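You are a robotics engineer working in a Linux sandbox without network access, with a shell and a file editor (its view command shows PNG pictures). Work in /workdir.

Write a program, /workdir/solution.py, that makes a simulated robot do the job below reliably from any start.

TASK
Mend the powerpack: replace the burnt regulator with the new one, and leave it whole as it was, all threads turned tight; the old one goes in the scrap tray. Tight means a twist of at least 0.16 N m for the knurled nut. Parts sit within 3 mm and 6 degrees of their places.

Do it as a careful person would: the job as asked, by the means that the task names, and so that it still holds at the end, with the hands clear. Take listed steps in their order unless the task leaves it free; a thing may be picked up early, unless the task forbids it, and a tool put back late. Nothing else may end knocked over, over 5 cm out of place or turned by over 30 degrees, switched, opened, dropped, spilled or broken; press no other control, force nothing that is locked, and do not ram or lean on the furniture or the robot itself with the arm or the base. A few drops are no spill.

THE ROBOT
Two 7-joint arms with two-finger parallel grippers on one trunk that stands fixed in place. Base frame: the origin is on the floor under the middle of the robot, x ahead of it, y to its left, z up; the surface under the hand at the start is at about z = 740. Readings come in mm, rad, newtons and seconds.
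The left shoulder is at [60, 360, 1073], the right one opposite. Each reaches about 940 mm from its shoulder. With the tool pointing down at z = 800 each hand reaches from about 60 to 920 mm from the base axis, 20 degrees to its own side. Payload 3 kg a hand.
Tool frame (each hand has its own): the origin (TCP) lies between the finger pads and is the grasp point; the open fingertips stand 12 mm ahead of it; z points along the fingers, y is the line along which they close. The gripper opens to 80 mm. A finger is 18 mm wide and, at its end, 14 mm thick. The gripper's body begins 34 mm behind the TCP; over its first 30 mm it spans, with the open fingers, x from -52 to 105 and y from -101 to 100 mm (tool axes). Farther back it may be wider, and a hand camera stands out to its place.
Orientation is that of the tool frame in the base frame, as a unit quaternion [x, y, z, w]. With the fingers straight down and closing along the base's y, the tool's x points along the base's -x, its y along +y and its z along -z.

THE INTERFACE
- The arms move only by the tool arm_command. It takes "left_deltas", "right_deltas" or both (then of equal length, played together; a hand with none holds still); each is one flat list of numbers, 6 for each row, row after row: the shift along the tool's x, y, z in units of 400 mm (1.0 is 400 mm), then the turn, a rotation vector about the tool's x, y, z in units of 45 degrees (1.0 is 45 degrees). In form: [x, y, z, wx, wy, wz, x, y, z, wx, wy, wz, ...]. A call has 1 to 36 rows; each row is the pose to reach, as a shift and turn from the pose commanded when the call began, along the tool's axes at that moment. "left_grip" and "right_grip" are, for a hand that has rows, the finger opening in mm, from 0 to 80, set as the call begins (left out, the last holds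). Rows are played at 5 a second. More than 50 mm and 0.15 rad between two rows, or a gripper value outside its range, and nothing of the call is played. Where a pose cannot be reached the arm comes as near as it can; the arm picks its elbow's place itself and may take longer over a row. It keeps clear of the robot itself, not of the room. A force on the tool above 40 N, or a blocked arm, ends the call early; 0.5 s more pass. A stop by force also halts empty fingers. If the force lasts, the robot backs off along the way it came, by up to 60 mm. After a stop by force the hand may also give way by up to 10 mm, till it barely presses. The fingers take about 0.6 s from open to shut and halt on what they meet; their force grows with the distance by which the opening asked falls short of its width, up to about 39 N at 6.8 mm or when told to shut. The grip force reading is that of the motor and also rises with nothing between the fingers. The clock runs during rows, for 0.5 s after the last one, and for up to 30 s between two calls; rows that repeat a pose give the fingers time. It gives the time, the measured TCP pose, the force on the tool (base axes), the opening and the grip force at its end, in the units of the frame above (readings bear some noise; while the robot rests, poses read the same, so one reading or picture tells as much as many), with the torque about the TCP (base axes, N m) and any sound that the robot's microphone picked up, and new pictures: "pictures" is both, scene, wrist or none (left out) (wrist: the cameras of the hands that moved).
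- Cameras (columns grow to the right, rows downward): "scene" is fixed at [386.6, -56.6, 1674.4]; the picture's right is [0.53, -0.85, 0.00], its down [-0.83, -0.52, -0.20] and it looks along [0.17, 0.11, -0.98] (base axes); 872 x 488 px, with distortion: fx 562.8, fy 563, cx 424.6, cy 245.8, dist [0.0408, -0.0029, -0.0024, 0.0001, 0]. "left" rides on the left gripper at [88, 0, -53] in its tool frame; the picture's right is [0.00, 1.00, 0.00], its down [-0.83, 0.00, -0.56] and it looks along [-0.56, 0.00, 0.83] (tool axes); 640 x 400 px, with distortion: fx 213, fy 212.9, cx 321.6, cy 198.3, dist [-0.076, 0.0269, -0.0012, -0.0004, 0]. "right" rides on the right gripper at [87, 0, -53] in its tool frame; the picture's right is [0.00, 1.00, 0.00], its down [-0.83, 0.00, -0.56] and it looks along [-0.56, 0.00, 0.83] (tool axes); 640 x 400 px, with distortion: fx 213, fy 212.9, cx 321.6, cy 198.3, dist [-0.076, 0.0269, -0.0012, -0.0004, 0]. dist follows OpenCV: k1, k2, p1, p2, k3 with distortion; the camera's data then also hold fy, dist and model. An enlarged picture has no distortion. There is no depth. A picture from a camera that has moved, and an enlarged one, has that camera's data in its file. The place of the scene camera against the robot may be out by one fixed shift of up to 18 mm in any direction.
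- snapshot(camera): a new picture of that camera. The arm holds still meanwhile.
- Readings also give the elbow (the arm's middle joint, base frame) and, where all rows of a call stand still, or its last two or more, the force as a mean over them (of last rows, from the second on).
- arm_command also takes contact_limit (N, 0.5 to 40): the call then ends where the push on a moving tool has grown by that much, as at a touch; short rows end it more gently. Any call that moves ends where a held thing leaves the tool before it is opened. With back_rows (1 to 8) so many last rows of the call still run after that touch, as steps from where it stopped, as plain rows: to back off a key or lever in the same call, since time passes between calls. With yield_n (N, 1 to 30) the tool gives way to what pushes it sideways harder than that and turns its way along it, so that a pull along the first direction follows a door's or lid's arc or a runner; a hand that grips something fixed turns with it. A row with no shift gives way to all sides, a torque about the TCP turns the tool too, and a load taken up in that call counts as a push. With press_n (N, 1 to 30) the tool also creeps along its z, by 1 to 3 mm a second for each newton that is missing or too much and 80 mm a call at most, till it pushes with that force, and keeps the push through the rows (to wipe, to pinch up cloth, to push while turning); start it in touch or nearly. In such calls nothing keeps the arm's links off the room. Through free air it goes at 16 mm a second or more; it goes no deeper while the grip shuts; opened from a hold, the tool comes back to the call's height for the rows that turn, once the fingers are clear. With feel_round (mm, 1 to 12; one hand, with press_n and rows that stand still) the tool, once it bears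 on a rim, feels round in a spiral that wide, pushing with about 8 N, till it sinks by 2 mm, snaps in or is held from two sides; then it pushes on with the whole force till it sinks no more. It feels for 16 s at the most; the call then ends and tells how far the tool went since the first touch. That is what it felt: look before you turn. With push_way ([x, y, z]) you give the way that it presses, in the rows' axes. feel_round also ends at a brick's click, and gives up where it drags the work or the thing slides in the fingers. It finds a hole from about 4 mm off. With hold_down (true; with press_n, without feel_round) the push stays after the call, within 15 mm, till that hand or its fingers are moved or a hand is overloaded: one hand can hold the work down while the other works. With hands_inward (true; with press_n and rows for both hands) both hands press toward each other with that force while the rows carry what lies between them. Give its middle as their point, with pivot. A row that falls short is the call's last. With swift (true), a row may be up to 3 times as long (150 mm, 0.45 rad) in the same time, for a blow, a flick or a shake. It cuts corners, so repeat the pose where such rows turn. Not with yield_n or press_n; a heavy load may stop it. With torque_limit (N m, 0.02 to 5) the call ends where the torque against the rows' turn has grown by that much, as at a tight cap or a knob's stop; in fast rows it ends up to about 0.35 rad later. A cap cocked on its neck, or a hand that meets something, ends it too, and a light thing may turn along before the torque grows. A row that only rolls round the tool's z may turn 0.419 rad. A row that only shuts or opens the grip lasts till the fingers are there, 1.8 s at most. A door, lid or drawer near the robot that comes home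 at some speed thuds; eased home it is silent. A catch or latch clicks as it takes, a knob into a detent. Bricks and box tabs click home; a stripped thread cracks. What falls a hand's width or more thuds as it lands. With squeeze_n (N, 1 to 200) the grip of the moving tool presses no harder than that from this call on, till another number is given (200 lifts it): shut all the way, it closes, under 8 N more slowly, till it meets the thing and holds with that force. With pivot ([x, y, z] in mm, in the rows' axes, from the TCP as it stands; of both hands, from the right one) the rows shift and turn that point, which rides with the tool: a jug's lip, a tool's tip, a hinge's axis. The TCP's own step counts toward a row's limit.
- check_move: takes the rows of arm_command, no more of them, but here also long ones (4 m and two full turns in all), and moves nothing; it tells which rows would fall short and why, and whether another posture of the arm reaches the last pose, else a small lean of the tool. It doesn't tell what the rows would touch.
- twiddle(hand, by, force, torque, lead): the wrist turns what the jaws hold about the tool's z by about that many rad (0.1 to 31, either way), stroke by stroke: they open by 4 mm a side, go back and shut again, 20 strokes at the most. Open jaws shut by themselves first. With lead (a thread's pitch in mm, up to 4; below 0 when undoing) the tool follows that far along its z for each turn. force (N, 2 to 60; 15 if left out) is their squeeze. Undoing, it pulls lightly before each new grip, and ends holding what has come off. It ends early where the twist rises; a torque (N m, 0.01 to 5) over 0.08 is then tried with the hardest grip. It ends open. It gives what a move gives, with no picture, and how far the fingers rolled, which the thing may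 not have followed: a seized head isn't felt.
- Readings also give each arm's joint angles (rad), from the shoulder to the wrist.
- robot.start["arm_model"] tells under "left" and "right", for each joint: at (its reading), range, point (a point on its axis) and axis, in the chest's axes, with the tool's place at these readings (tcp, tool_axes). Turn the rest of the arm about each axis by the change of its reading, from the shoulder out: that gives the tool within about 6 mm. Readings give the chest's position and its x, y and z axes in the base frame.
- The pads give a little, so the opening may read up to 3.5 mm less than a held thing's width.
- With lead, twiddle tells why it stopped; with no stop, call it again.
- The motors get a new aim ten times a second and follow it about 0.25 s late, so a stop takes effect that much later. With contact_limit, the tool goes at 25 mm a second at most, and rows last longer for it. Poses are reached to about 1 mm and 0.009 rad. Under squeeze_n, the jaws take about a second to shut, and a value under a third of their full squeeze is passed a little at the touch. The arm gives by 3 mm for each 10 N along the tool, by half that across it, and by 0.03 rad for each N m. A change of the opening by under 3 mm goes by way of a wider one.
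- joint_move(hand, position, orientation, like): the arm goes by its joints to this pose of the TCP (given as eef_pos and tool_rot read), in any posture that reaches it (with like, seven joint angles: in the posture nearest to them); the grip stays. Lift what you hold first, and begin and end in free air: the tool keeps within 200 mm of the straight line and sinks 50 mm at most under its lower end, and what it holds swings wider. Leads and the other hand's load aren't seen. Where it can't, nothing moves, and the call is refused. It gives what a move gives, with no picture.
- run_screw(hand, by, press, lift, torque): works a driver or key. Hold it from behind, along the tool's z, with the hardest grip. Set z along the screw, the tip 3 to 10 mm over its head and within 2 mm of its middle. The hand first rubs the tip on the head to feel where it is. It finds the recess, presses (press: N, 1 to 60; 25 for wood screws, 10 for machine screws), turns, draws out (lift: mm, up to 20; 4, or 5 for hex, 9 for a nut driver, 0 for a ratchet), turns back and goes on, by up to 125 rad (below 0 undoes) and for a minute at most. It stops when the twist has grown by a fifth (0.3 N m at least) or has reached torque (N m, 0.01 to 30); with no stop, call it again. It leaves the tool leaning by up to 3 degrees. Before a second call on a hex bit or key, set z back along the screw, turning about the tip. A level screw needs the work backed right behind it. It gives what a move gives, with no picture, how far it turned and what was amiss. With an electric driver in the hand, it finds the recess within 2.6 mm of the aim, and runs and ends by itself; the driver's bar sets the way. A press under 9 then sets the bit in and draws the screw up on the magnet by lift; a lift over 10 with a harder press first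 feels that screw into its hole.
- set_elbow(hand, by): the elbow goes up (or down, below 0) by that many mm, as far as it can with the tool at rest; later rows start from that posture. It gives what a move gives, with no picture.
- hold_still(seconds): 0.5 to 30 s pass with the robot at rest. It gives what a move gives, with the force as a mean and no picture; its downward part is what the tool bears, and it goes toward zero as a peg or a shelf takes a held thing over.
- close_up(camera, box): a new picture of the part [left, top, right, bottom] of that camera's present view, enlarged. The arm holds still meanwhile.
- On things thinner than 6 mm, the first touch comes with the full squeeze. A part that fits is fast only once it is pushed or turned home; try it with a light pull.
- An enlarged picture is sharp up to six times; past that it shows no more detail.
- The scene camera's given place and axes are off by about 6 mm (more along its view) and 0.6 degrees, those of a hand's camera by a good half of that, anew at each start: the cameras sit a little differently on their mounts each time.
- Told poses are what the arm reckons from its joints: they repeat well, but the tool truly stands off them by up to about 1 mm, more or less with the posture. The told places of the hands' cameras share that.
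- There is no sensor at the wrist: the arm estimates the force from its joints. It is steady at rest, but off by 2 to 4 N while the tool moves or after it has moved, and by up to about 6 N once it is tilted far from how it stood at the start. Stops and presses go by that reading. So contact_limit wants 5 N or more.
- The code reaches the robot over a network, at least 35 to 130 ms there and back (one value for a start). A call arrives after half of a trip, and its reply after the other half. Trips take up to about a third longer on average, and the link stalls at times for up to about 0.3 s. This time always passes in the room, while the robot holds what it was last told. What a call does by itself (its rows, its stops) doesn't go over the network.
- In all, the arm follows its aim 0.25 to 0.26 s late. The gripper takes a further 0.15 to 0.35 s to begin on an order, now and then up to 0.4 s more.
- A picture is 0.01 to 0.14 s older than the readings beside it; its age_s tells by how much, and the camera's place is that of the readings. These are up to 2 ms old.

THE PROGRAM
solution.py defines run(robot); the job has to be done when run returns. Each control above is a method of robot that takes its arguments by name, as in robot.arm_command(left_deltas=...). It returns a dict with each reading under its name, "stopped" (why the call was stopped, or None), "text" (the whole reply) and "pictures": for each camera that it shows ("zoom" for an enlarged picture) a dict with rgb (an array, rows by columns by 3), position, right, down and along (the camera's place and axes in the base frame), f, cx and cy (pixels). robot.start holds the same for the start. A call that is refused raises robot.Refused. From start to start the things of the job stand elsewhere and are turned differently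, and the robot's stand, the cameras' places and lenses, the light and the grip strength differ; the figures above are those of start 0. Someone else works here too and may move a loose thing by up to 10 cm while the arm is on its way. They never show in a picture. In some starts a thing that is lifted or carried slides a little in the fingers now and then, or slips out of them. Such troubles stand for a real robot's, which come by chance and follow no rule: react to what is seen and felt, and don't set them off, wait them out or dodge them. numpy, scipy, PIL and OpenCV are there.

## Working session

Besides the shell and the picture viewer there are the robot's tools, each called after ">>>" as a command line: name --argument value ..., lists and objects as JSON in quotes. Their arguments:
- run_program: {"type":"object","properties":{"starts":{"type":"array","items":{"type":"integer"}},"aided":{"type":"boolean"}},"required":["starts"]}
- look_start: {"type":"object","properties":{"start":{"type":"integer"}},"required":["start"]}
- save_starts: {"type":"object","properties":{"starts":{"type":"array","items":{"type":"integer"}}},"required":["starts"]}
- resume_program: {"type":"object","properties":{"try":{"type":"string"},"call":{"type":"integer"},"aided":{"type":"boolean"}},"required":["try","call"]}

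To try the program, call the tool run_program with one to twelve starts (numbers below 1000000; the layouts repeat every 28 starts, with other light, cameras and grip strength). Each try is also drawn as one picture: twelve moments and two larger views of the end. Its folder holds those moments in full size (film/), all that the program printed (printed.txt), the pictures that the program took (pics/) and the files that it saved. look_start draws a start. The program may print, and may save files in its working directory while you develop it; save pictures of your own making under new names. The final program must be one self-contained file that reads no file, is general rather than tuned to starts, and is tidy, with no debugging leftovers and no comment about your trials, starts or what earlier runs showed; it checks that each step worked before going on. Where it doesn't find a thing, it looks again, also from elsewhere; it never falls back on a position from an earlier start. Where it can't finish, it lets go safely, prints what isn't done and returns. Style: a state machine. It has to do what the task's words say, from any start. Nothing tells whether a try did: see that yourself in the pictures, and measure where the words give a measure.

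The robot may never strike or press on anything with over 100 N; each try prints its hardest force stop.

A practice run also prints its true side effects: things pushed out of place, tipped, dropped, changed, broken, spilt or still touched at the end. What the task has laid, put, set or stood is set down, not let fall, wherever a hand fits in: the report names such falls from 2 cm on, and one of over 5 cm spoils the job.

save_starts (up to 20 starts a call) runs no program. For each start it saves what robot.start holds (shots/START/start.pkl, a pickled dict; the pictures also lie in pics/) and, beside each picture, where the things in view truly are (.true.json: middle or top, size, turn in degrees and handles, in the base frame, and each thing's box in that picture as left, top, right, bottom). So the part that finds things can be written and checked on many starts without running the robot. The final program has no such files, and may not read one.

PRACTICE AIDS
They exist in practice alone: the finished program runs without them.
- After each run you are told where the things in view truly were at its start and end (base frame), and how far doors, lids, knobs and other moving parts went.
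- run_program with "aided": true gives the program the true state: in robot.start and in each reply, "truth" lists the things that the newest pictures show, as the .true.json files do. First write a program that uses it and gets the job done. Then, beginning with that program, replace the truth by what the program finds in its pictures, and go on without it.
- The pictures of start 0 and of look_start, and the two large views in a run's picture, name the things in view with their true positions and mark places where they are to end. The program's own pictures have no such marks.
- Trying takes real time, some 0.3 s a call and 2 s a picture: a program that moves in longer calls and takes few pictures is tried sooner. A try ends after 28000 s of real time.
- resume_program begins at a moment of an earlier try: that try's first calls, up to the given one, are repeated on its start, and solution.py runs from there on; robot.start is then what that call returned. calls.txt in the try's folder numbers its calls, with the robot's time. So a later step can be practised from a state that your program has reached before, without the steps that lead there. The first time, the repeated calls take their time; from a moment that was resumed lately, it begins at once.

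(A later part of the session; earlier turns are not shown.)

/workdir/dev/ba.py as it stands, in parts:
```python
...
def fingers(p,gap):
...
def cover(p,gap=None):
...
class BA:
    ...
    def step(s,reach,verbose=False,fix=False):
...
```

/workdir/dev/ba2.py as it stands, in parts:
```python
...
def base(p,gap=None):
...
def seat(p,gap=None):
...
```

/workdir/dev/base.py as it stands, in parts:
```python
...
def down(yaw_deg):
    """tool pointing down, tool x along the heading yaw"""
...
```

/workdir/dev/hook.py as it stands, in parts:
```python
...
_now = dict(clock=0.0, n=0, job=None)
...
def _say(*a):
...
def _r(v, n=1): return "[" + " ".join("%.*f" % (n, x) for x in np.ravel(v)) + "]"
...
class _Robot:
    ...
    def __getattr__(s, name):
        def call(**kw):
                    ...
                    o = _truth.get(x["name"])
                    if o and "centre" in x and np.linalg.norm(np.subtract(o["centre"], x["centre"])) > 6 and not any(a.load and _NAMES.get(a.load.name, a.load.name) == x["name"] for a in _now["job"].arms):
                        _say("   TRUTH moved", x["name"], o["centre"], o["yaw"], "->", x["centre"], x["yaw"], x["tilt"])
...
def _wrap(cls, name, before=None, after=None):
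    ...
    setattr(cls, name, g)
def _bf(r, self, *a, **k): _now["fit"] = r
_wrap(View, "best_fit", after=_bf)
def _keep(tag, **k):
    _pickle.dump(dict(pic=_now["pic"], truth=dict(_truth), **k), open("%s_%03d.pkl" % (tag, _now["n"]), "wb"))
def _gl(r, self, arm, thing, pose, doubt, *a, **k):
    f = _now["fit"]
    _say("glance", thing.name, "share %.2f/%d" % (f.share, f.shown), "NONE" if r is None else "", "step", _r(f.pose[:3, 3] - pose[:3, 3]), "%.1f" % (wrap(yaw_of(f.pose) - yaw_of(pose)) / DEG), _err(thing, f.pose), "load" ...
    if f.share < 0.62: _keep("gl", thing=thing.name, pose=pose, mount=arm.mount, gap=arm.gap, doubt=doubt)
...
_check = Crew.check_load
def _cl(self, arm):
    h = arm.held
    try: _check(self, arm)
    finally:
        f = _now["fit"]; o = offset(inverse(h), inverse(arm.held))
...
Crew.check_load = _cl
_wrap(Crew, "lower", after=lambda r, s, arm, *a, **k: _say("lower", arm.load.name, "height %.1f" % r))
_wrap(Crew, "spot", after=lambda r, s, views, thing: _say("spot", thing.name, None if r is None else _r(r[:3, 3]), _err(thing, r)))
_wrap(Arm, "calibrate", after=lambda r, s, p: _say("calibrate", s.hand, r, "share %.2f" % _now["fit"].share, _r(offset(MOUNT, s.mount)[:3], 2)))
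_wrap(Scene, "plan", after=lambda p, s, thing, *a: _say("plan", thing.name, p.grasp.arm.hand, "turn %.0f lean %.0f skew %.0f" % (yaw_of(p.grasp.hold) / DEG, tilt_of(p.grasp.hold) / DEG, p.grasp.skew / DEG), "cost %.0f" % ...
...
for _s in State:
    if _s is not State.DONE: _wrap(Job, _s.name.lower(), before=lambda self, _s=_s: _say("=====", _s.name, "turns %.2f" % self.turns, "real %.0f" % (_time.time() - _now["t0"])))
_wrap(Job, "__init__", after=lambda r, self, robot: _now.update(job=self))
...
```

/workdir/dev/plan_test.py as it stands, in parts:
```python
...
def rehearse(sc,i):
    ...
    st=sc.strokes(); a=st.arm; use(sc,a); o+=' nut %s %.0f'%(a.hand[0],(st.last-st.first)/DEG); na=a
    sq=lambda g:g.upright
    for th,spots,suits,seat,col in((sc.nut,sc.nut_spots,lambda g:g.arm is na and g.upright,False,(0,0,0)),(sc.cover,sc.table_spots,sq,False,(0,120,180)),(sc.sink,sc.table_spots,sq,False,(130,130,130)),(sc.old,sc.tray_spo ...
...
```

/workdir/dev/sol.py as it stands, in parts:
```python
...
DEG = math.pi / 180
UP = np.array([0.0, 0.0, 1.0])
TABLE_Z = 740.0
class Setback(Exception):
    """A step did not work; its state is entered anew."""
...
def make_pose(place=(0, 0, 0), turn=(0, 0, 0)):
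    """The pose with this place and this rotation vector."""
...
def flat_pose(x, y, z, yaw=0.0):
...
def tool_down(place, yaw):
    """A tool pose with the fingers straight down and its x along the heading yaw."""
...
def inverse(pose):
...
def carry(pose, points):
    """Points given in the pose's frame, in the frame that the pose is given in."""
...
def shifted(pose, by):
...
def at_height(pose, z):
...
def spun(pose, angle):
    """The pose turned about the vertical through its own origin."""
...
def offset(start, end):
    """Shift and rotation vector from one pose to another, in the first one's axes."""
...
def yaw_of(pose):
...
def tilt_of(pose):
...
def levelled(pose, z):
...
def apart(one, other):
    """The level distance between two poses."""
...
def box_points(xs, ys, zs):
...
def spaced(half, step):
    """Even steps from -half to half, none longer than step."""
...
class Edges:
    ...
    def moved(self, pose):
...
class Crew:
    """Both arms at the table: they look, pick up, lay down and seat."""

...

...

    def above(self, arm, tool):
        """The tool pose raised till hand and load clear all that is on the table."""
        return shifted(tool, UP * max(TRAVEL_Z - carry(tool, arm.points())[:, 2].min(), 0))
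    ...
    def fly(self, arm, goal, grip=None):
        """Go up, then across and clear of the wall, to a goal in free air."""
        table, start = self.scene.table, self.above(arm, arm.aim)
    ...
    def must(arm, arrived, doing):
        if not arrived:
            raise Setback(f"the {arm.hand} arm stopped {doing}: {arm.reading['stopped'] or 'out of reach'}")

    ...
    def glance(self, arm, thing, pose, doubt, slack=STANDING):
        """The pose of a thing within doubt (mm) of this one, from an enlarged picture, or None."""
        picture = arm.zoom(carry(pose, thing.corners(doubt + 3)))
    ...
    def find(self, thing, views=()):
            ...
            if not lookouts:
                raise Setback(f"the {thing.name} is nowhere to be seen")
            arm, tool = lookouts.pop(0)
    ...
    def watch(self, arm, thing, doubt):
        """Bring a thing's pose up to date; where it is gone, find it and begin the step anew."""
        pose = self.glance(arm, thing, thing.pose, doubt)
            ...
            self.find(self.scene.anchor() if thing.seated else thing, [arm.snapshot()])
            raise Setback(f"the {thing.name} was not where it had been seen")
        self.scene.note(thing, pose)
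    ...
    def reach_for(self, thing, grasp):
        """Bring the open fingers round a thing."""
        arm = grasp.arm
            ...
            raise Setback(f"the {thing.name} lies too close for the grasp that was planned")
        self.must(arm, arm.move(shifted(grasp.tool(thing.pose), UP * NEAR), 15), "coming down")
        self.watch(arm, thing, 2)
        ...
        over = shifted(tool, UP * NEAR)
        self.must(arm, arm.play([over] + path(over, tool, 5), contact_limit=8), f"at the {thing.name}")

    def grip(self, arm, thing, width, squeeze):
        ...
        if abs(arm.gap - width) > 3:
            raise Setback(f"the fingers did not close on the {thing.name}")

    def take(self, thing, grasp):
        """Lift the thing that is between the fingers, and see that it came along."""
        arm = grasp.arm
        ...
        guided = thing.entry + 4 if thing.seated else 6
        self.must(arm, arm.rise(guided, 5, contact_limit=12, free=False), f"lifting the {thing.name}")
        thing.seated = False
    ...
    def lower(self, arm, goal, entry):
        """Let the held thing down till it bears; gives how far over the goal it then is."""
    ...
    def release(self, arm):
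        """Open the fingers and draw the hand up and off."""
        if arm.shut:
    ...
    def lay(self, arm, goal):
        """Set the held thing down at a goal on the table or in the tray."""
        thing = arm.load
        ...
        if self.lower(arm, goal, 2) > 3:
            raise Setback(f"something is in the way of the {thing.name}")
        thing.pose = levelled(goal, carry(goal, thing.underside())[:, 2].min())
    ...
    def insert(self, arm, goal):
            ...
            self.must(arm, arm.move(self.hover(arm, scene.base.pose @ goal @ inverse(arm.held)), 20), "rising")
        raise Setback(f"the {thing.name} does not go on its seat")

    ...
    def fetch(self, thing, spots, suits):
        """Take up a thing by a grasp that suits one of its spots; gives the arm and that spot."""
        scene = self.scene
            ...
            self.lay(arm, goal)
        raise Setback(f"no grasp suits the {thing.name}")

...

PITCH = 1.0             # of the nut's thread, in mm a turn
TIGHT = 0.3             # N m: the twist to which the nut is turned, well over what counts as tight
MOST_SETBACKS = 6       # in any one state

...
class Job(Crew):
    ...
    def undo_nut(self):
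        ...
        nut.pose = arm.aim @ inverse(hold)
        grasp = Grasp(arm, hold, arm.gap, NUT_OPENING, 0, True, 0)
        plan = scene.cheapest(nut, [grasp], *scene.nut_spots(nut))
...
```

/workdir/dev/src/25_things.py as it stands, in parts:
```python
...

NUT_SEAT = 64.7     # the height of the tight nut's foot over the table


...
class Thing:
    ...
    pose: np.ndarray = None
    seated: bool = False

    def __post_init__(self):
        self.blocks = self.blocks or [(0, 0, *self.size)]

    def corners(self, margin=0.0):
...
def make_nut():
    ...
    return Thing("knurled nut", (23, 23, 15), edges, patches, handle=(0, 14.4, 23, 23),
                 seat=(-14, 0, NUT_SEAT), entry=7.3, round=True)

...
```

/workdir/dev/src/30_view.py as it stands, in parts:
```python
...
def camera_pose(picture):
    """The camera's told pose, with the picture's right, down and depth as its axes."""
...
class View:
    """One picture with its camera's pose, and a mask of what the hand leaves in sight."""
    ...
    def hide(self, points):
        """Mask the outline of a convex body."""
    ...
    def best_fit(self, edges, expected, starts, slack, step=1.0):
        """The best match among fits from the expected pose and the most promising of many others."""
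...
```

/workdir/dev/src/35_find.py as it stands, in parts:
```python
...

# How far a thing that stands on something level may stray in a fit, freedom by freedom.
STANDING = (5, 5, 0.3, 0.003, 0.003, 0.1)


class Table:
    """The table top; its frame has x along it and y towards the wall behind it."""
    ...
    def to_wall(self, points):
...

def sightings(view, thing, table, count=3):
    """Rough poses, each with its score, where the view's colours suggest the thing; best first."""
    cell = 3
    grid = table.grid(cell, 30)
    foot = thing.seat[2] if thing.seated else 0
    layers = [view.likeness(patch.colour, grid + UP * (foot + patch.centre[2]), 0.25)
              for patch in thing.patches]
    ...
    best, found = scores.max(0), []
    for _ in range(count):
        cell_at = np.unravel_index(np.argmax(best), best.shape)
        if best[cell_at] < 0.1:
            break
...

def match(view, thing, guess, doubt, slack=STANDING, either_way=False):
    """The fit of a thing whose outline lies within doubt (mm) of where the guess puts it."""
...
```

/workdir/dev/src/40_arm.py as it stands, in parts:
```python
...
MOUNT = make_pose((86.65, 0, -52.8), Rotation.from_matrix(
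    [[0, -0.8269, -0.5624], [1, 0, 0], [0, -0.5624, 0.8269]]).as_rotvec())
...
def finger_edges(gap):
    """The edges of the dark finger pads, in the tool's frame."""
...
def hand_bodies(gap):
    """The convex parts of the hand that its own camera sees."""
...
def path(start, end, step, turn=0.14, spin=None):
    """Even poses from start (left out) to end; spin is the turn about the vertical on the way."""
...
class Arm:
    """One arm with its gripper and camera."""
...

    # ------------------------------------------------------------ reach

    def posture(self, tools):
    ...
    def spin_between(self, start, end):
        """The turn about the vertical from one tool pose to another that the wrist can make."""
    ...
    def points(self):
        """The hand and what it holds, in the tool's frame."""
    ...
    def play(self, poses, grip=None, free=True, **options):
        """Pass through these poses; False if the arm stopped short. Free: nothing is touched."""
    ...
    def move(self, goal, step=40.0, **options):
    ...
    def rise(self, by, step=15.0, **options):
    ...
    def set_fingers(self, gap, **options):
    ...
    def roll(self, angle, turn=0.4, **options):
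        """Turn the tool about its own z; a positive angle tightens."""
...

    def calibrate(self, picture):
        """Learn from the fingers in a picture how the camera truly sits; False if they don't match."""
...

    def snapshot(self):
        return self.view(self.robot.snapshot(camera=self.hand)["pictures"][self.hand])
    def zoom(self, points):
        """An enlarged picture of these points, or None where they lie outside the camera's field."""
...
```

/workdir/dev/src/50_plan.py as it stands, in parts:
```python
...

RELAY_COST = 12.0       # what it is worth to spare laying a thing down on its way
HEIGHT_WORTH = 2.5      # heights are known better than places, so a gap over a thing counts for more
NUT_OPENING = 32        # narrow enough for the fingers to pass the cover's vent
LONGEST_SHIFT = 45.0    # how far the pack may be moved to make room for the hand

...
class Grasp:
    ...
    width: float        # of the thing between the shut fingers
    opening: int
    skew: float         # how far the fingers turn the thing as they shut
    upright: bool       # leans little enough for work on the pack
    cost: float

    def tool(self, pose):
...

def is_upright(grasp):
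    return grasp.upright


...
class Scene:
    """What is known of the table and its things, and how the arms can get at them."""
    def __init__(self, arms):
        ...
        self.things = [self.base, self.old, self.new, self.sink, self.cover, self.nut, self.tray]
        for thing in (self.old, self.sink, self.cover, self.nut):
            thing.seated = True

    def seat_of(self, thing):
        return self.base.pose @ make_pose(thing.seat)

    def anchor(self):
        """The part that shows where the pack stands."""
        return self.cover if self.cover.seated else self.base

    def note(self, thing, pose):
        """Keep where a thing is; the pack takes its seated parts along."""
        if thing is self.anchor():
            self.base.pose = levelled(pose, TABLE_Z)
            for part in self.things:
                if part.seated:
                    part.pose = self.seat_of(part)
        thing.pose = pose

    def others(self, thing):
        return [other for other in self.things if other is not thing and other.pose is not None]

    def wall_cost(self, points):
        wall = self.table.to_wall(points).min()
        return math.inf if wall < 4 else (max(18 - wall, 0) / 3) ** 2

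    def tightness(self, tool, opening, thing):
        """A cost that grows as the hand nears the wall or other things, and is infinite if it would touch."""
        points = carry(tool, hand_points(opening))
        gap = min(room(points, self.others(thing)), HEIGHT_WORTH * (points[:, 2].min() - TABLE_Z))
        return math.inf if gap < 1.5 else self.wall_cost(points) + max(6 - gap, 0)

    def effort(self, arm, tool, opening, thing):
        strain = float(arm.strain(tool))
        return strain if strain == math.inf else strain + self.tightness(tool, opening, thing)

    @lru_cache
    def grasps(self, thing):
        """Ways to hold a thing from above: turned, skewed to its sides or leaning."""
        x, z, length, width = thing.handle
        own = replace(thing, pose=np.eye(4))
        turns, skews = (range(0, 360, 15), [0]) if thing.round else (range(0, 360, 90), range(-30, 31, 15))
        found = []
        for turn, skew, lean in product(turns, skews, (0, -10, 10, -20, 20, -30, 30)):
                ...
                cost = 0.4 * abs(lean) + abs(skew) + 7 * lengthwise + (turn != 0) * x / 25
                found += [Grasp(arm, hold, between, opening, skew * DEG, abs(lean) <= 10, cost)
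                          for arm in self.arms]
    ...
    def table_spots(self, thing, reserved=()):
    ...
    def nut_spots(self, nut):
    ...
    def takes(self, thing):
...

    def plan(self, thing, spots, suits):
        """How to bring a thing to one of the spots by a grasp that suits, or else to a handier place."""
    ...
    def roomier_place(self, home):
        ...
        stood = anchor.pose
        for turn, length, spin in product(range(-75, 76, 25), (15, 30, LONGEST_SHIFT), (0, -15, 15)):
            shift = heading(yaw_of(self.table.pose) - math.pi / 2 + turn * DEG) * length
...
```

```bash
cd /workdir && python3 - <<'E'
p='dev/src/25_things.py'; s=open(p).read()
s=s.replace("NUT_SEAT = 64.7     # the height of the tight nut's foot over the table\n","PITCH = 1.0         # of the nut's thread, in mm a turn\nTHREAD_TURNS = 6    # from where the nut takes the thread to where it bears on the cover\n")
s=s.replace("seat=(-14, 0, NUT_SEAT)","seat=(-14, 0, 64.7)")
s=s.replace('''    seated: bool = False

''','''    seated: bool = False
    lost: bool = True          # it has to be sought
    fallen: bool = False       # it may lie askew, or on top of something

''')
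open(p,'w').write(s)

p='dev/src/35_find.py'; s=open(p).read()
s=s.replace('''# How far a thing that stands on something level may stray in a fit, freedom by freedom.
STANDING = (5, 5, 0.3, 0.003, 0.003, 0.1)
''','''# How far a fit may stray, freedom by freedom.
STANDING = (5, 5, 0.3, 0.003, 0.003, 0.1)   # for a thing that stands on something level
ASKEW = (5, 5, 5, 0.08, 0.08, 0.1)          # for one that need not
''')
s=s.replace('''def sightings(view, thing, table, count=3):
    """Rough poses, each with its score, where the view's colours suggest the thing; best first."""
    cell = 3
    grid = table.grid(cell, 30)
    foot = thing.seat[2] if thing.seated else 0
''','''def sightings(view, thing, table, foot):
    """Scores and rough poses where the view's colours suggest the thing, with its foot that high."""
    cell = 3
    grid = table.grid(cell, 30)
''').replace("for _ in range(count):\n        cell_at","for _ in range(2):\n        cell_at").replace("if best[cell_at] < 0.1:","if best[cell_at] < 0.15:")
a=s.index("def match(")
s=s[:a]+'''def match(view, thing, guess, doubt, slack):
    """The fit of a thing whose outline lies within doubt (mm) of where the guess puts it."""
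    turns = [0] if thing.round else spaced(doubt, 1.6) / (thing.size[0] / 2)
    shifts = box_points(spaced(doubt, 1.6), spaced(doubt, 1.6), [0]) @ guess[:3, :3].T
    starts = [shifted(pose, shift) for turn in turns for pose in [spun(guess, turn)] for shift in shifts]
    fit = view.best_fit(thing.edges, guess, starts, (*slack[:5], 1e-4) if thing.round else slack)
    if thing.twofold and thing.seat and not thing.seated:
        # Only its two holes, one wide and one narrow, tell which way round it lies.
        reverse = view.fit(thing.edges, fit.pose @ flat_pose(0, 0, 0, math.pi), slack)
        if reverse.matched >= fit.matched + 7:
            return reverse
    return fit
'''
open(p,'w').write(s)

p='dev/src/50_plan.py'; s=open(p).read()
s=s.replace('''        for thing in (self.old, self.sink, self.cover, self.nut):
            thing.seated = True
''','''        for thing in (self.old, self.sink, self.cover, self.nut):
            thing.seated = True
        self.undone = 0.0       # the turns by which the nut is undone
''')
a=s.index("    def seat_of("); b=s.index("    def wall_cost")
s=s[:a]+'''    def seat_of(self, thing):
        raised = PITCH * max(self.undone, 0) if thing is self.nut else 0
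        return shifted(self.base.pose @ make_pose(thing.seat), UP * raised)

    def anchor(self):
        """The part that shows where the pack stands."""
        return self.cover if self.cover.seated else self.base

    def note(self, thing, pose):
        """Keep where a thing is; the pack takes its seated parts along."""
        if thing is self.anchor():
            self.base.pose, self.base.lost = levelled(pose, TABLE_Z), False
            for part in self.things:
                if part.seated:
                    part.pose, part.lost = self.seat_of(part), False
        thing.pose, thing.lost = pose, False

    def others(self, thing):
        return [other for other in self.things if other is not thing and not other.lost]

    def heights(self, thing):
        """Over the table, the heights at which a thing's foot may be."""
        if thing.seated:
            return [thing.seat[2]]
        return [0, thing.seat[2], thing.seat[2] + thing.entry] if thing.fallen else [0]

    def on_seat(self, thing, pose):
        miss = offset(self.seat_of(thing), pose)
        turn = miss[3:5] if thing.round else miss[3:]
        return np.linalg.norm(miss[:3]) < 2.5 and np.linalg.norm(turn) < 4 * DEG

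    def in_tray(self, thing):
        corners = carry(inverse(self.tray.pose) @ thing.pose, thing.corners())
        return bool(np.all(np.abs(corners) < (65, 50, 25)))

    def on_table(self, thing):
        return not thing.fallen and thing.pose[2, 3] < TABLE_Z + 2

    def settle(self, thing):
        """Judge whether a fallen thing has come to rest on its seat, or level on something."""
        if thing is not self.nut and self.on_seat(thing, thing.pose):
            thing.seated, thing.fallen = True, False
        elif tilt_of(thing.pose) < (8 if thing.round else 3) * DEG:
            underside, floor = carry(thing.pose, thing.underside() * 0.7), TABLE_Z
            for other in self.others(thing):
                x, y, _ = carry(inverse(other.pose), underside).T
                for at_x, at_y, length, width, top in other.blocks:
                    if np.any((np.abs(x - at_x) < length / 2) & (np.abs(y - at_y) < width / 2)):
                        floor = max(floor, other.pose[2, 3] + top)
            if abs(thing.pose[2, 3] - floor) < 6:
                thing.pose, thing.fallen = levelled(thing.pose, floor), False

'''+s[b:]
s=s.replace("LONGEST_SHIFT = 45.0 ","LONGEST_SHIFT = 42.0 ").replace("(15, 30, LONGEST_SHIFT)","(14, 28, LONGEST_SHIFT)")
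open(p,'w').write(s)
E
cat > dev/src/60_crew.py <<'E'


# ---------------------------------------------------------------- handling things

TRAVEL_Z = TABLE_Z + 95     # clear of all that stands on the table
HOVER = 70.0                # over a grasp, the height from which the camera has a good view
NEAR = 22.0                 # and the height at which the fingertips just clear the thing
SURE = 0.5                  # the share of a thing's edges that has to match
FIRM, HARDEST = 25, 200     # squeezes

# How a held thing may stray in the tool's axes; a round one lies in the grooves of the pads.
IN_HAND = (6, 0.3, 6, 0.01, 0.15, 0.01)
IN_GROOVES = (0.15, 0.15, 6, 0.005, 0.02, 0.005)

# Where else a part is tried that does not go on its seat, in the base's axes.
FEELERS = ((0, 0), (-0.9, 0), (0.9, 0), (0, -0.9), (0, 0.9), (0, 0))


class Crew:
    """Both arms at the table: they look, pick up, lay down and seat."""

    def __init__(self, robot):
        self.robot = robot
        self.arms = [Arm(robot, hand) for hand in ("left", "right")]
        self.scene = Scene(self.arms)

    # ------------------------------------------------------------ getting about

    @staticmethod
    def must(arm, arrived, doing):
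        if not arrived:
            raise Setback(f"the {arm.hand} arm stopped {doing}: {arm.reading['stopped'] or 'out of reach'}")

    @staticmethod
    def above(arm, tool):
        """The tool pose raised till hand and load clear all that is on the table."""
        return shifted(tool, UP * max(TRAVEL_Z - carry(tool, arm.points())[:, 2].min(), 0))

    def hover(self, arm, tool):
        return self.above(arm, shifted(tool, UP * HOVER))

    def fly(self, arm, goal, grip=None):
        """Go up, then across and clear of the wall, to a goal in free air."""
        table, start = self.scene.table, self.above(arm, arm.aim)
        if start[2, 3] > arm.aim[2, 3] + 4:
            self.must(arm, arm.move(start, 20), "rising")

        def wall(tool):
            return table.to_wall(carry(tool, arm.points())).min()

        keep, poses = min(wall(start), wall(goal), 25), [arm.aim]
        for pose in path(start, goal, 30, spin=arm.spin_between(start, goal)):
            pose = shifted(self.above(arm, pose), table.pose[:3, 1] * min(wall(pose) - keep, 0))
            poses += path(poses[-1], pose, 45, 0.145)
        self.must(arm, arm.play(poses[1:], grip), "on its way")

    def park(self, arm):
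        side = np.sign(arm.shoulder[1])
        self.fly(arm, tool_down((305, 271 * side, 1150), -side * 150 * DEG))
        arm.parked = True

    def travel(self, arm, goal, grip=None):
        for other in self.arms:
            if other is not arm and not other.parked:
                self.park(other)
        arm.parked = False
        self.fly(arm, goal, grip)

    # ------------------------------------------------------------ looking

    def glance(self, arm, thing, pose, doubt, slack=STANDING):
        """The pose of a thing within doubt (mm) of this one, from an enlarged picture, or None."""
        picture = arm.zoom(carry(pose, thing.corners(doubt + 3)))
        if picture is None:
            return None
        fit = match(arm.view(picture), thing, pose, doubt, ASKEW if thing.fallen else slack)
        return fit.pose if fit.share >= SURE and fit.matched >= 16 else None

    def spot(self, views, thing):
        """The pose of a thing that shows in the arms' present views, or None."""
        scene = self.scene
        found = [(score, guess, arm) for arm, view in views.items() for foot in scene.heights(thing)
                 for score, guess in sightings(view, thing, scene.table, foot)]
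        for _, guess, arm in sorted(found, key=lambda sighting: -sighting[0])[:5]:
            if thing.twofold and thing.pose is not None and guess[:3, 0] @ thing.pose[:3, 0] < 0:
                guess = spun(guess, math.pi)
            pose = self.glance(arm, thing, guess, 8)
            if pose is not None:
                return pose
        return None

    def find(self, thing, views=None):
        """Seek a thing from where the hands are, and then from one lookout after another."""
        thing.lost, lookouts = True, self.scene.lookouts()
        pose = self.spot(views or {arm: arm.snapshot() for arm in self.arms if not arm.parked}, thing)
        while pose is None:
            if not lookouts:
                raise Setback(f"the {thing.name} is nowhere to be seen")
            arm, tool = lookouts.pop(0)
            self.travel(arm, tool)
            pose = self.spot({arm: arm.snapshot()}, thing)
        self.scene.note(thing, pose)

    def locate(self, thing):
        """Find a thing that was lost, and see from close by how a fallen one lies."""
        if thing.lost:
            self.find(thing)
        if thing.fallen:
            grasp = min(self.scene.takes(thing), key=lambda grasp: grasp.cost, default=None)
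            if grasp:
                self.travel(grasp.arm, self.hover(grasp.arm, grasp.tool(thing.pose)), grasp.opening)
                self.watch(grasp.arm, thing, 8)
            self.scene.settle(thing)

    def watch(self, arm, thing, doubt):
        """Bring a thing's pose up to date; where it is gone, find it and begin the step anew."""
        pose = self.glance(arm, thing, thing.pose, doubt)
        if pose is None:
            self.find(self.scene.anchor() if thing.seated else thing)
            raise Setback(f"the {thing.name} was not where it had been seen")
        self.scene.note(thing, pose)

    def check_load(self, arm):
        """Measure how the held thing sits in the fingers; False if the picture leaves that open."""
        thing = arm.load
        if not arm.holds():
            raise Setback(f"the {thing.name} has slipped from the fingers")
        view = arm.view(arm.zoom(carry(arm.pose @ arm.held, thing.corners(9))), load_hidden=False)
        aside, leans = ([0], [0]) if thing.round else (spaced(9, 1.5), range(-18, 19, 3))
        starts = [view.tool @ make_pose(shift, (0, lean * DEG, 0))
                  for shift in box_points(aside, [0], np.arange(-6, 15, 1.5)) for lean in leans]
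        slack = IN_GROOVES if thing.round else IN_HAND
        fit = view.best_fit(thing.edges.moved(arm.held), view.tool, starts, slack)
        if fit.share >= SURE:
            arm.held = inverse(view.tool) @ fit.pose @ arm.held
        return fit.share >= SURE

    # ------------------------------------------------------------ picking up and letting go

    def reach_for(self, thing, grasp):
        """Bring the open fingers round a thing."""
        arm, scene, planned = grasp.arm, self.scene, thing.pose
        self.travel(arm, self.hover(arm, grasp.tool(planned)), grasp.opening)
        if thing.seated and thing is not scene.anchor():
            self.watch(arm, scene.anchor(), 8)
        self.watch(arm, thing, 8)
        tool = grasp.tool(thing.pose)
        if planned[:3, 0] @ thing.pose[:3, 0] < 0.8 or scene.effort(arm, tool, grasp.opening, thing) == math.inf:
            raise Setback(f"the {thing.name} lies otherwise than was planned for")
        self.must(arm, arm.move(shifted(tool, UP * NEAR), 15), "coming down")
        self.watch(arm, thing, 2)
        tool = grasp.tool(thing.pose)
        over = shifted(tool, UP * NEAR)
        self.must(arm, arm.play([over] + path(over, tool, 5), contact_limit=8), f"at the {thing.name}")

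    @staticmethod
    def grip(arm, thing, width, squeeze):
        arm.set_fingers(0, squeeze_n=squeeze)
        if abs(arm.gap - width) > 3:
            raise Setback(f"the fingers did not close on the {thing.name}")

    def take(self, thing, grasp):
        """Lift the thing that is between the fingers, and see that it came along."""
        arm = grasp.arm
        self.grip(arm, thing, grasp.width, HARDEST if thing is self.scene.cover else FIRM)
        arm.load, arm.held, arm.width = thing, inverse(grasp.hold), arm.gap
        guided = 6 if self.scene.on_table(thing) else thing.entry + 4
        thing.seated = thing.fallen = False
        self.must(arm, arm.rise(guided, 5, contact_limit=12, free=False), f"lifting the {thing.name}")
        self.must(arm, arm.move(self.above(arm, arm.aim), 20), f"lifting the {thing.name}")
        self.check_load(arm)

    def fetch(self, thing, spots, suits):
        """Take up a thing by a grasp that suits one of its spots; gives the arm and that spot."""
        scene = self.scene
        for _ in range(3):
            plan = scene.plan(thing, spots(thing), suits)
            arm, goal = plan.grasp.arm, plan.goal
            if spots == scene.seat_spots and not plan.relay and not thing.fallen:
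                # The pack is measured now, by the same hand, while that is still empty.
                stood = scene.base.pose
                self.travel(arm, self.hover(arm, goal @ plan.grasp.hold), plan.grasp.opening)
                self.watch(arm, scene.anchor(), 8)
                goal = scene.base.pose @ inverse(stood) @ goal
            self.reach_for(thing, plan.grasp)
            self.take(thing, plan.grasp)
            if not plan.relay:
                return arm, goal
            self.lay(arm, goal)
        raise Setback(f"no grasp suits the {thing.name}")

    def release(self, arm):
        """Open the fingers and draw the hand up and off."""
        if arm.shut:
            arm.set_fingers(round(arm.gap + 9))
        arm.load = None
        self.must(arm, arm.rise(NEAR, 8, contact_limit=10), "leaving")
        self.must(arm, arm.move(self.above(arm, shifted(arm.aim, UP * (HOVER - NEAR))), 25), "leaving")

    def let_go(self):
        """Leave both hands empty and clear of the table; what they hold is set down."""
        for arm in self.arms:
            thing = arm.load
            if thing:
                thing.pose = arm.pose @ arm.held
                if arm.holds():
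                    self.lay(arm, self.scene.resting_place(arm, self.scene.table_spots(thing)))
                else:
                    arm.load, thing.lost, thing.fallen = None, True, True
            if self.above(arm, arm.aim)[2, 3] > arm.aim[2, 3] + 4:
                self.release(arm)

    # ------------------------------------------------------------ putting down

    def descend(self, arm, goal, height):
        """Bring the held thing down to that height over its goal, and measure it again."""
        tool = goal @ inverse(arm.held)
        over = at_height(tool, arm.aim[2, 3])
        poses = path(arm.aim, over, 10) + path(over, shifted(tool, UP * height), 5)
        self.must(arm, arm.play(poses, contact_limit=8), f"lowering the {arm.load.name}")
        self.check_load(arm)

    @staticmethod
    def touch_down(arm, goal, height, push):
        """From that height, let the held thing down till it bears; gives how far over its goal it is."""
        tool = goal @ inverse(arm.held)
        over = shifted(tool, UP * height)
        arm.play(path(arm.aim, over, 5) + path(over, shifted(tool, UP * -3.5), 1.5), contact_limit=push, free=False)
        if not arm.holds():
            raise Setback(f"the {arm.load.name} has slipped from the fingers")
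        arm.aim = arm.pose
        return arm.pose[2, 3] - tool[2, 3]

    def lay(self, arm, goal):
        """Set the held thing down at a goal on the table or in the tray."""
        thing = arm.load
        self.travel(arm, self.above(arm, goal @ inverse(arm.held)))
        self.check_load(arm)
        self.descend(arm, goal, 6)
        if self.touch_down(arm, goal, 6, 6) > 4:
            raise Setback(f"something is in the way of the {thing.name}")
        thing.pose = levelled(goal, carry(goal, thing.underside())[:, 2].min())
        self.release(arm)
        self.watch(arm, thing, 8)

    def insert(self, arm, goal):
        """Bring the held part down on its seat."""
        thing, anchor = arm.load, self.scene.anchor()
        self.travel(arm, self.hover(arm, goal @ inverse(arm.held)))
        if not self.check_load(arm) or carry(arm.held, (thing.handle[0], 0, thing.size[2]))[2] > 7:
            raise Setback(f"the {thing.name} does not sit well enough in the fingers")
        if thing is not self.scene.cover:
            seen = self.glance(arm, anchor, anchor.pose, 3)
            if seen is None or apart(seen, anchor.pose) > 4:
                raise Setback("the pack has been moved")
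        clear = thing.entry + 4
        self.descend(arm, goal, clear)
        for feeler in FEELERS:
            aside = self.scene.base.pose[:3, :2] @ feeler
            height = self.touch_down(arm, shifted(goal, aside), clear, 9)
            self.check_load(arm)
            if height < (0.9 if thing.round else 2) and tilt_of(arm.pose @ arm.held) < 3 * DEG:
                return
            self.must(arm, arm.rise(clear - height, 5, free=False), f"lifting the {thing.name}")
            self.check_load(arm)
        raise Setback(f"the {thing.name} does not go on its seat")
E
cat > dev/src/70_job.py <<'E'


# ---------------------------------------------------------------- the job

TIGHT = 0.3             # N m: the twist to which the nut is turned, well over what counts as tight
LEAST_TIGHT = 0.2       # and what will do where the fingers slip before that
MOST_SETBACKS = 7       # in any one state


class State(Enum):
    """The steps of the job, in their order."""
    SURVEY = "find the table and the things on it"
    MAKE_ROOM = "draw the pack off the wall if the hands need the room"
    UNDO_NUT = "undo the nut and lay it aside"
    LIFT_COVER = "lay the cover aside"
    LIFT_SINK = "lay the heat sink aside"
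    SCRAP_OLD = "put the burnt regulator in the scrap tray"
    FIT_NEW = "seat the new regulator"
    FIT_SINK = "seat the heat sink"
    FIT_COVER = "seat the cover"
    START_NUT = "start the nut on its thread"
    TIGHTEN_NUT = "turn the nut tight"
    PUT_BACK = "put the pack back where it stood"
    WITHDRAW = "take the hands clear"
    DONE = "nothing"

    def onward(self):
        """This state and those after it."""
        states = list(State)
        return states[states.index(self):]


class Job(Crew):
    """One method for each state; it ends well or raises a Setback."""

    def __init__(self, robot):
        super().__init__(robot)
        self.home = None        # the pose that the pack was drawn away from

    def survey(self):
        scene = self.scene
        for arm in self.arms:
            arm.calibrate()
        views = {arm: arm.snapshot() for arm in self.arms}
        scene.table = Table.find(views.values())
        if scene.table is None:
            raise Setback("the table is not in sight")
        for thing in (scene.cover, scene.new, scene.tray):
            self.find(thing, None if any(arm.parked for arm in self.arms) else views)

    def make_room(self):
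        home = self.scene.base.pose if self.home is None else self.home
        goal = self.scene.roomier_place(home)
        if goal is not None:
            self.home = home
            self.move_pack(goal, 6)

    def undo_nut(self):
        scene, nut = self.scene, self.scene.nut
        if not nut.seated:
            self.lay_aside(nut, scene.nut_spots)
            return
        arm, sweep = self.reach_for_nut(undoing=True)
        while True:
            self.stroke(arm, -sweep, HARDEST if scene.undone < 0.3 else FIRM, 0.4)
            if scene.undone > THREAD_TURNS - 1.5 and self.nut_is_free(arm):
                break
            if scene.undone > 3 * THREAD_TURNS:
                raise Setback("the nut does not come off")
            self.swing_back(arm, sweep)
        scene.undone = THREAD_TURNS
        hold = tool_down((0, 0, nut.handle[1]), 0)
        nut.pose = arm.aim @ inverse(hold)
        self.take(nut, Grasp(arm, hold, arm.gap, NUT_OPENING, 0, True, 0))
        self.lay(arm, scene.resting_place(arm, scene.nut_spots(nut)))

    def lift_cover(self):
        self.lay_aside(self.scene.cover, self.scene.table_spots)

    def lift_sink(self):
        self.lay_aside(self.scene.sink, self.scene.table_spots)

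    def scrap_old(self):
        scene, old, tray = self.scene, self.scene.old, self.scene.tray
        self.locate(old)
        self.locate(tray)
        arm, goal = self.fetch(old, scene.tray_spots, lambda grasp: True)
        goal = inverse(tray.pose) @ goal
        self.travel(arm, self.above(arm, tray.pose @ goal @ inverse(arm.held)))
        self.watch(arm, tray, 12)
        self.lay(arm, tray.pose @ goal)
        self.watch(arm, tray, 4)
        if not scene.in_tray(old):
            raise Setback("the burnt regulator is not in the tray")

    def fit_new(self):
        self.fit(self.scene.new)

    def fit_sink(self):
        self.fit(self.scene.sink)

    def fit_cover(self):
        self.fit(self.scene.cover)

    def start_nut(self):
        scene, nut = self.scene, self.scene.nut
        if nut.seated:
            return
        self.locate(nut)
        scene.undone = THREAD_TURNS
        strokes = self.strokes()
        arm, goal = self.fetch(nut, scene.seat_spots, lambda grasp: grasp.arm is strokes.arm and not grasp.lean)
        self.insert(arm, spun(goal, strokes.last - yaw_of(goal @ inverse(arm.held))))
        sweep = strokes.last - strokes.first
        for _ in range(4):
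            arm.roll(sweep, 0.14, press_n=4, free=False)
            if not arm.holds():
                break
            if not self.nut_is_free(arm):
                nut.seated, scene.undone = True, THREAD_TURNS - sweep / math.tau
                self.release(arm)
                return
            arm.roll(-sweep, free=False)
        raise Setback("the nut does not take the thread")

    def tighten_nut(self):
        scene = self.scene
        arm, sweep = self.reach_for_nut(undoing=False)
        while scene.undone > 0:
            self.swing_back(arm, -self.stroke(arm, min(sweep, math.tau * scene.undone + 0.1), FIRM, 0.3, 0.25))
        self.twist_home(arm, sweep)

    def put_back(self):
        if self.home is not None:
            self.move_pack(self.home, 1.5)
            if self.scene.strokes().arm:
                self.twist_home(*self.reach_for_nut(undoing=False))

    def withdraw(self):
        for arm in self.arms:
            if not arm.parked:
                self.park(arm)

    # ------------------------------------------------------------ what the states share

    def lay_aside(self, part, spots):
        self.locate(part)
        if not self.scene.on_table(part):
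            self.lay(*self.fetch(part, spots, is_upright))

    def fit(self, part):
        scene = self.scene
        self.locate(part)
        if part.seated:
            return
        arm, goal = self.fetch(part, scene.seat_spots, is_upright)
        self.insert(arm, goal)
        part.pose, part.fallen = goal, True
        self.release(arm)
        self.watch(arm, part, 3)
        scene.settle(part)
        if not part.seated:
            raise Setback(f"the {part.name} is not on its seat")

    def move_pack(self, goal, within):
        """Carry the closed pack by its nut, just off the table, till it stands that near the goal."""
        scene, nut = self.scene, self.scene.nut
        while np.linalg.norm(offset(scene.base.pose, goal) * (1, 1, 0, 0, 0, 40)) > within:
            grasp = scene.pack_grasp(goal)
            arm = grasp.arm
            self.reach_for(nut, grasp)
            self.grip(arm, nut, grasp.width, HARDEST)
            start, end = arm.aim, goal @ inverse(scene.base.pose) @ arm.aim
            self.must(arm, arm.rise(12, 2, free=False), "lifting the pack")
            arm.play(path(arm.aim, shifted(end, UP * 12), 4, 0.03), free=False)
            arm.rise(start[2, 3] - arm.aim[2, 3], 1.5, free=False)
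            scene.note(scene.cover, arm.pose @ inverse(start) @ scene.cover.pose)
            self.release(arm)
            self.watch(arm, scene.cover, 8)
            within += 1.5

    # ------------------------------------------------------------ the nut on its stud

    def strokes(self):
        strokes = self.scene.strokes()
        if strokes.arm is None:
            raise Setback("no hand can turn the nut where the pack stands")
        return strokes

    def reach_for_nut(self, undoing):
        """Bring the open fingers round the nut, ready for a stroke; gives the arm and its sweep."""
        nut, strokes = self.scene.nut, self.strokes()
        nut.pose = self.scene.seat_of(nut)
        hold = tool_down((0, 0, nut.handle[1]), (strokes.first if undoing else strokes.last) - yaw_of(nut.pose))
        self.reach_for(nut, Grasp(strokes.arm, hold, nut.handle[3], NUT_OPENING, 0, True, 0))
        return strokes.arm, strokes.last - strokes.first

    def stroke(self, arm, angle, squeeze, turn, torque=None):
        """Grip the nut and turn it in rows of that turn, up to the torque; gives how far it went."""
        self.grip(arm, self.scene.nut, self.scene.nut.handle[3], squeeze)
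        before = arm.aim
        arm.roll(angle, turn, free=False, **({"torque_limit": torque} if torque else {}))
        turned = offset(before, arm.aim)[5]
        self.scene.undone -= turned / math.tau
        return turned

    def swing_back(self, arm, angle):
        """Open the fingers, turn them back round the nut and follow it along its thread."""
        scene, nut = self.scene, self.scene.nut
        arm.set_fingers(NUT_OPENING)
        self.must(arm, arm.roll(angle), "turning back")
        place = (*nut.pose[:2, 3], scene.seat_of(nut)[2, 3] + nut.handle[1])
        self.must(arm, arm.move(tool_down(place, yaw_of(arm.aim))), "at the nut")

    @staticmethod
    def nut_is_free(arm):
        """Pull lightly at the gripped nut; a free one stays raised."""
        before = arm.pose[2, 3]
        arm.rise(2.2, free=False)
        if arm.pose[2, 3] - before > 1.3:
            return True
        arm.rise(-2.2, free=False)
        return False

    def twist_home(self, arm, sweep):
        """Turn the nut slowly with the hardest grip, till twice running the twist has risen to tight."""
        sweep, twist, stops = min(sweep, 60 * DEG), TIGHT, 0
        for _ in range(20):
            turned = self.stroke(arm, sweep, HARDEST, 0.04, twist)
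            stops = stops + 1 if "torque" in (arm.reading["stopped"] or "") else 0
            self.swing_back(arm, -turned)
            if stops == 2:
                self.scene.undone = 0
                self.release(arm)
                return
            if not stops and self.scene.undone < -0.25:
                twist = max(twist - 0.04, LEAST_TIGHT)
        raise Setback("the nut does not get tight")


def run(robot):
    job, state, setbacks = Job(robot), State.SURVEY, 0
    while state is not State.DONE and setbacks <= MOST_SETBACKS + 2:
        try:
            if setbacks:
                job.let_go()
            if setbacks >= MOST_SETBACKS:
                job.withdraw()
                break
            getattr(job, state.name.lower())()
            state, setbacks = state.onward()[1], 0
        except (Setback, robot.Refused) as setback:
            print(f"Setback while trying to {state.value}: {setback}.")
            setbacks += 1
    if state is State.DONE:
        print("The powerpack is mended.")
    else:
        print("Not done:", "; ".join(step.value for step in state.onward()[:-1]) + ".")
E
python3 - <<'E'
p='/workdir/dev/src/40_arm.py'; s=open(p).read()
a=s.index("    def calibrate("); b=s.index("    def snapshot(")
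s=s[:a]+'''    def calibrate(self):
        """Learn from an enlarged picture of the fingers how the camera truly sits on the hand."""
        picture = self.robot.close_up(camera=self.hand, box=[150, 180, 490, 392])["pictures"]["zoom"]
        edges = finger_edges(self.gap).moved(inverse(MOUNT))
        starts = [make_pose(shift) for shift in box_points(spaced(8, 1.6), spaced(8, 1.6), spaced(16, 2))]
        slack = (2.5, 2.5, 4, 0.0035, 0.0035, 0.0035)
        fit = View(picture, np.eye(4)).best_fit(edges, np.eye(4), starts, slack, step=1.5)
        if fit.share > 0.6:
            self.mount = MOUNT @ inverse(fit.pose)
        return fit.share > 0.6

    def view(self, picture, load_hidden=True):
        tool = camera_pose(picture) @ inverse(MOUNT)
        view = View(picture, tool @ self.mount, tool)
        for body in hand_bodies(self.gap):
            view.hide(carry(tool, body))
        if self.load and load_hidden:
            view.hide(carry(tool @ self.held, self.load.corners(1.5)))
        return view

'''+s[b:]
s=s.replace('''    # ------------------------------------------------------------ reach
''','''    def holds(self):
        """Whether the load is still between the fingers."""
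        return abs(self.gap - self.width) < 3

    # ------------------------------------------------------------ reach
''')
open(p,'w').write(s)
p='/workdir/dev/src/50_plan.py'; s=open(p).read()
s=s.replace("    upright: bool       # leans little enough for work on the pack\n","    lean: float         # how far the tool leans about the line that they shut along\n")
s=s.replace("    return grasp.upright\n",'    """Whether a grasp leans little enough for work on the pack."""\n    return abs(grasp.lean) < 11 * DEG\n')
s=s.replace("skew * DEG, abs(lean) <= 10, cost)","skew * DEG, lean * DEG, cost)").replace("grasp.upright","is_upright(grasp)")
s=s.replace('''    def plan(self''','''    def resting_place(self, arm, spots):
        """The best of the spots for what the arm holds."""
        grasp = Grasp(arm, inverse(arm.held), arm.width)
        goal = self.cheapest(arm.load, [grasp], *spots).goal
        if goal is None:
            raise Setback(f"there is no place for the {arm.load.name}")
        return goal

    def plan(self''')
s=s.replace('''    opening: int
    skew: float         # how far the fingers turn the thing as they shut
    lean: float         # how far the tool leans about the line that they shut along
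    cost: float
''','''    opening: int = NUT_OPENING
    skew: float = 0.0   # how far the fingers turn the thing as they shut
    lean: float = 0.0   # how far the tool leans about the line that they shut along
    cost: float = 0.0
''')
open(p,'w').write(s)
p='/workdir/dev/src/70_job.py'; s=open(p).read()
s=s.replace(", NUT_OPENING, 0, True, 0)",")"); open(p,'w').write(s)
p='/workdir/dev/plan_test.py'; s=open(p).read()
s=s.replace("g.upright","is_upright(g)"); open(p,'w').write(s)
p='/workdir/dev/hook.py'; s=open(p).read()
s=s.replace('''def _bf(r, self, *a, **k): _now["fit"] = r
''','''def _bf(r, self, *a, **k): _now["fit"] = r
_match = match
def match(*a, **k):
    _now["fit"] = _match(*a, **k); return _now["fit"]
''')
s=s.replace('''"load" if arm.load else "")''','''"load" if arm.load else "",
         "REL " + _r(offset(self.scene.seat_of(thing), f.pose) * [1, 1, 1, 57, 57, 57], 2) if thing.seat and self.scene.base.pose is not None and np.linalg.norm(offset(self.scene.seat_of(thing), f.pose)[:3]) < 5 and thing is not self.scene.anchor() else "")''')
s=s.replace("    try: _check(self, arm)\n","    try: return _check(self, arm)\n")
s=s.replace('''_wrap(Crew, "lower", after=lambda r, s, arm, *a, **k: _say("lower", arm.load.name, "height %.1f" % r))''','''_td = Crew.touch_down
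def _td2(arm, goal, *a):
    r = _td(arm, goal, *a); _say("lower", arm.load.name, "height %.1f" % r, "off", _r(offset(goal, arm.pose @ arm.held) * [1, 1, 1, 57, 57, 57])); return r
Crew.touch_down = staticmethod(_td2)''')
s=s.replace("after=lambda r, s, p: _say(\"calibrate\"","after=lambda r, s: _say(\"calibrate\"").replace("self.turns","self.scene.undone")
s=s.replace('''and not any(a.load''','''and "MAKE_ROOM" != _now.get("state") != "PUT_BACK" and not any(a.load''').replace('''before=lambda self, _s=_s: _say(''','''before=lambda self, _s=_s: _now.update(state=_s.name) or _say(''')
open(p,'w').write(s)
E
python3 dev/build.py hook && python3 -c "import solution" && python3 dev/plan_test.py 4 8 16 20 24 27 0 18| cut -c1-250
```

```text
4 shift 28 0(r-45:0) inf>9 nut l 155 | knur l-135:2 | cove l180:8 | heat l180:3 | burn l180:2 | new ~l0:14 l180:2 | heat l180:1 | cove l180:3 | knur l-135:0 2s
8 shift 42 -15(l-90:1) inf>9 nut l 145 | knur l-45:4 | cove l0:4 | heat l0:6 | burn l0:1 | new l0:1 | heat l0:1 | cove l0:1 | knur l-75:0 2s
16 shift 42 0(r-90:1) inf>9 nut r 155 | knur r-15:2 | cove r0:3 | heat r0:7 | burn l0p10:15[r695] | new r180:8 | heat r0:0 | cove r0:1 | knur r-15:0 2s
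20 shift 42 -15(l-135:0) inf>10 nut l 155 | knur l-135:2 | cove l180:7[w14] | heat l180:5[w15] | burn l180:2[w15] | new l180:13[w8] | heat l180:2[w15] | cove l180:4[w14] | knur l-135:0 1s
24 h20 nut l 100 | knur l-45:2 | cove l0:11[w10] | heat l-90:10 | burn l0:9[w10] | new l180:9[w10] | heat l-90:7 | cove l0:8[w10] | knur l-75:1 1s
27 shift 42 0(r-75p20:12) inf>9 nut r 155 | knur r0:2 | cove r0:3 | heat r0:5 | burn l0p10:14[r693] | new r0:3 | heat r0:1 | cove r0:1 | knur r0:0 1s
0 h20 nut r 80 | knur r-45:7 | cove r0:4 | heat l0:6 | burn l0:0 | new l180:1 | heat l0:0 | cove l0:0 | knur r-45:6 1s
18 h17 nut r 105 | knur r-45:2 | cove r0:19[w13] | heat r0:6[w13] | burn r0:4[w13] | new r0s-15:21[w13] | heat r0:3[w13] | cove r0:7[w13] | knur r-45:0 1s
```

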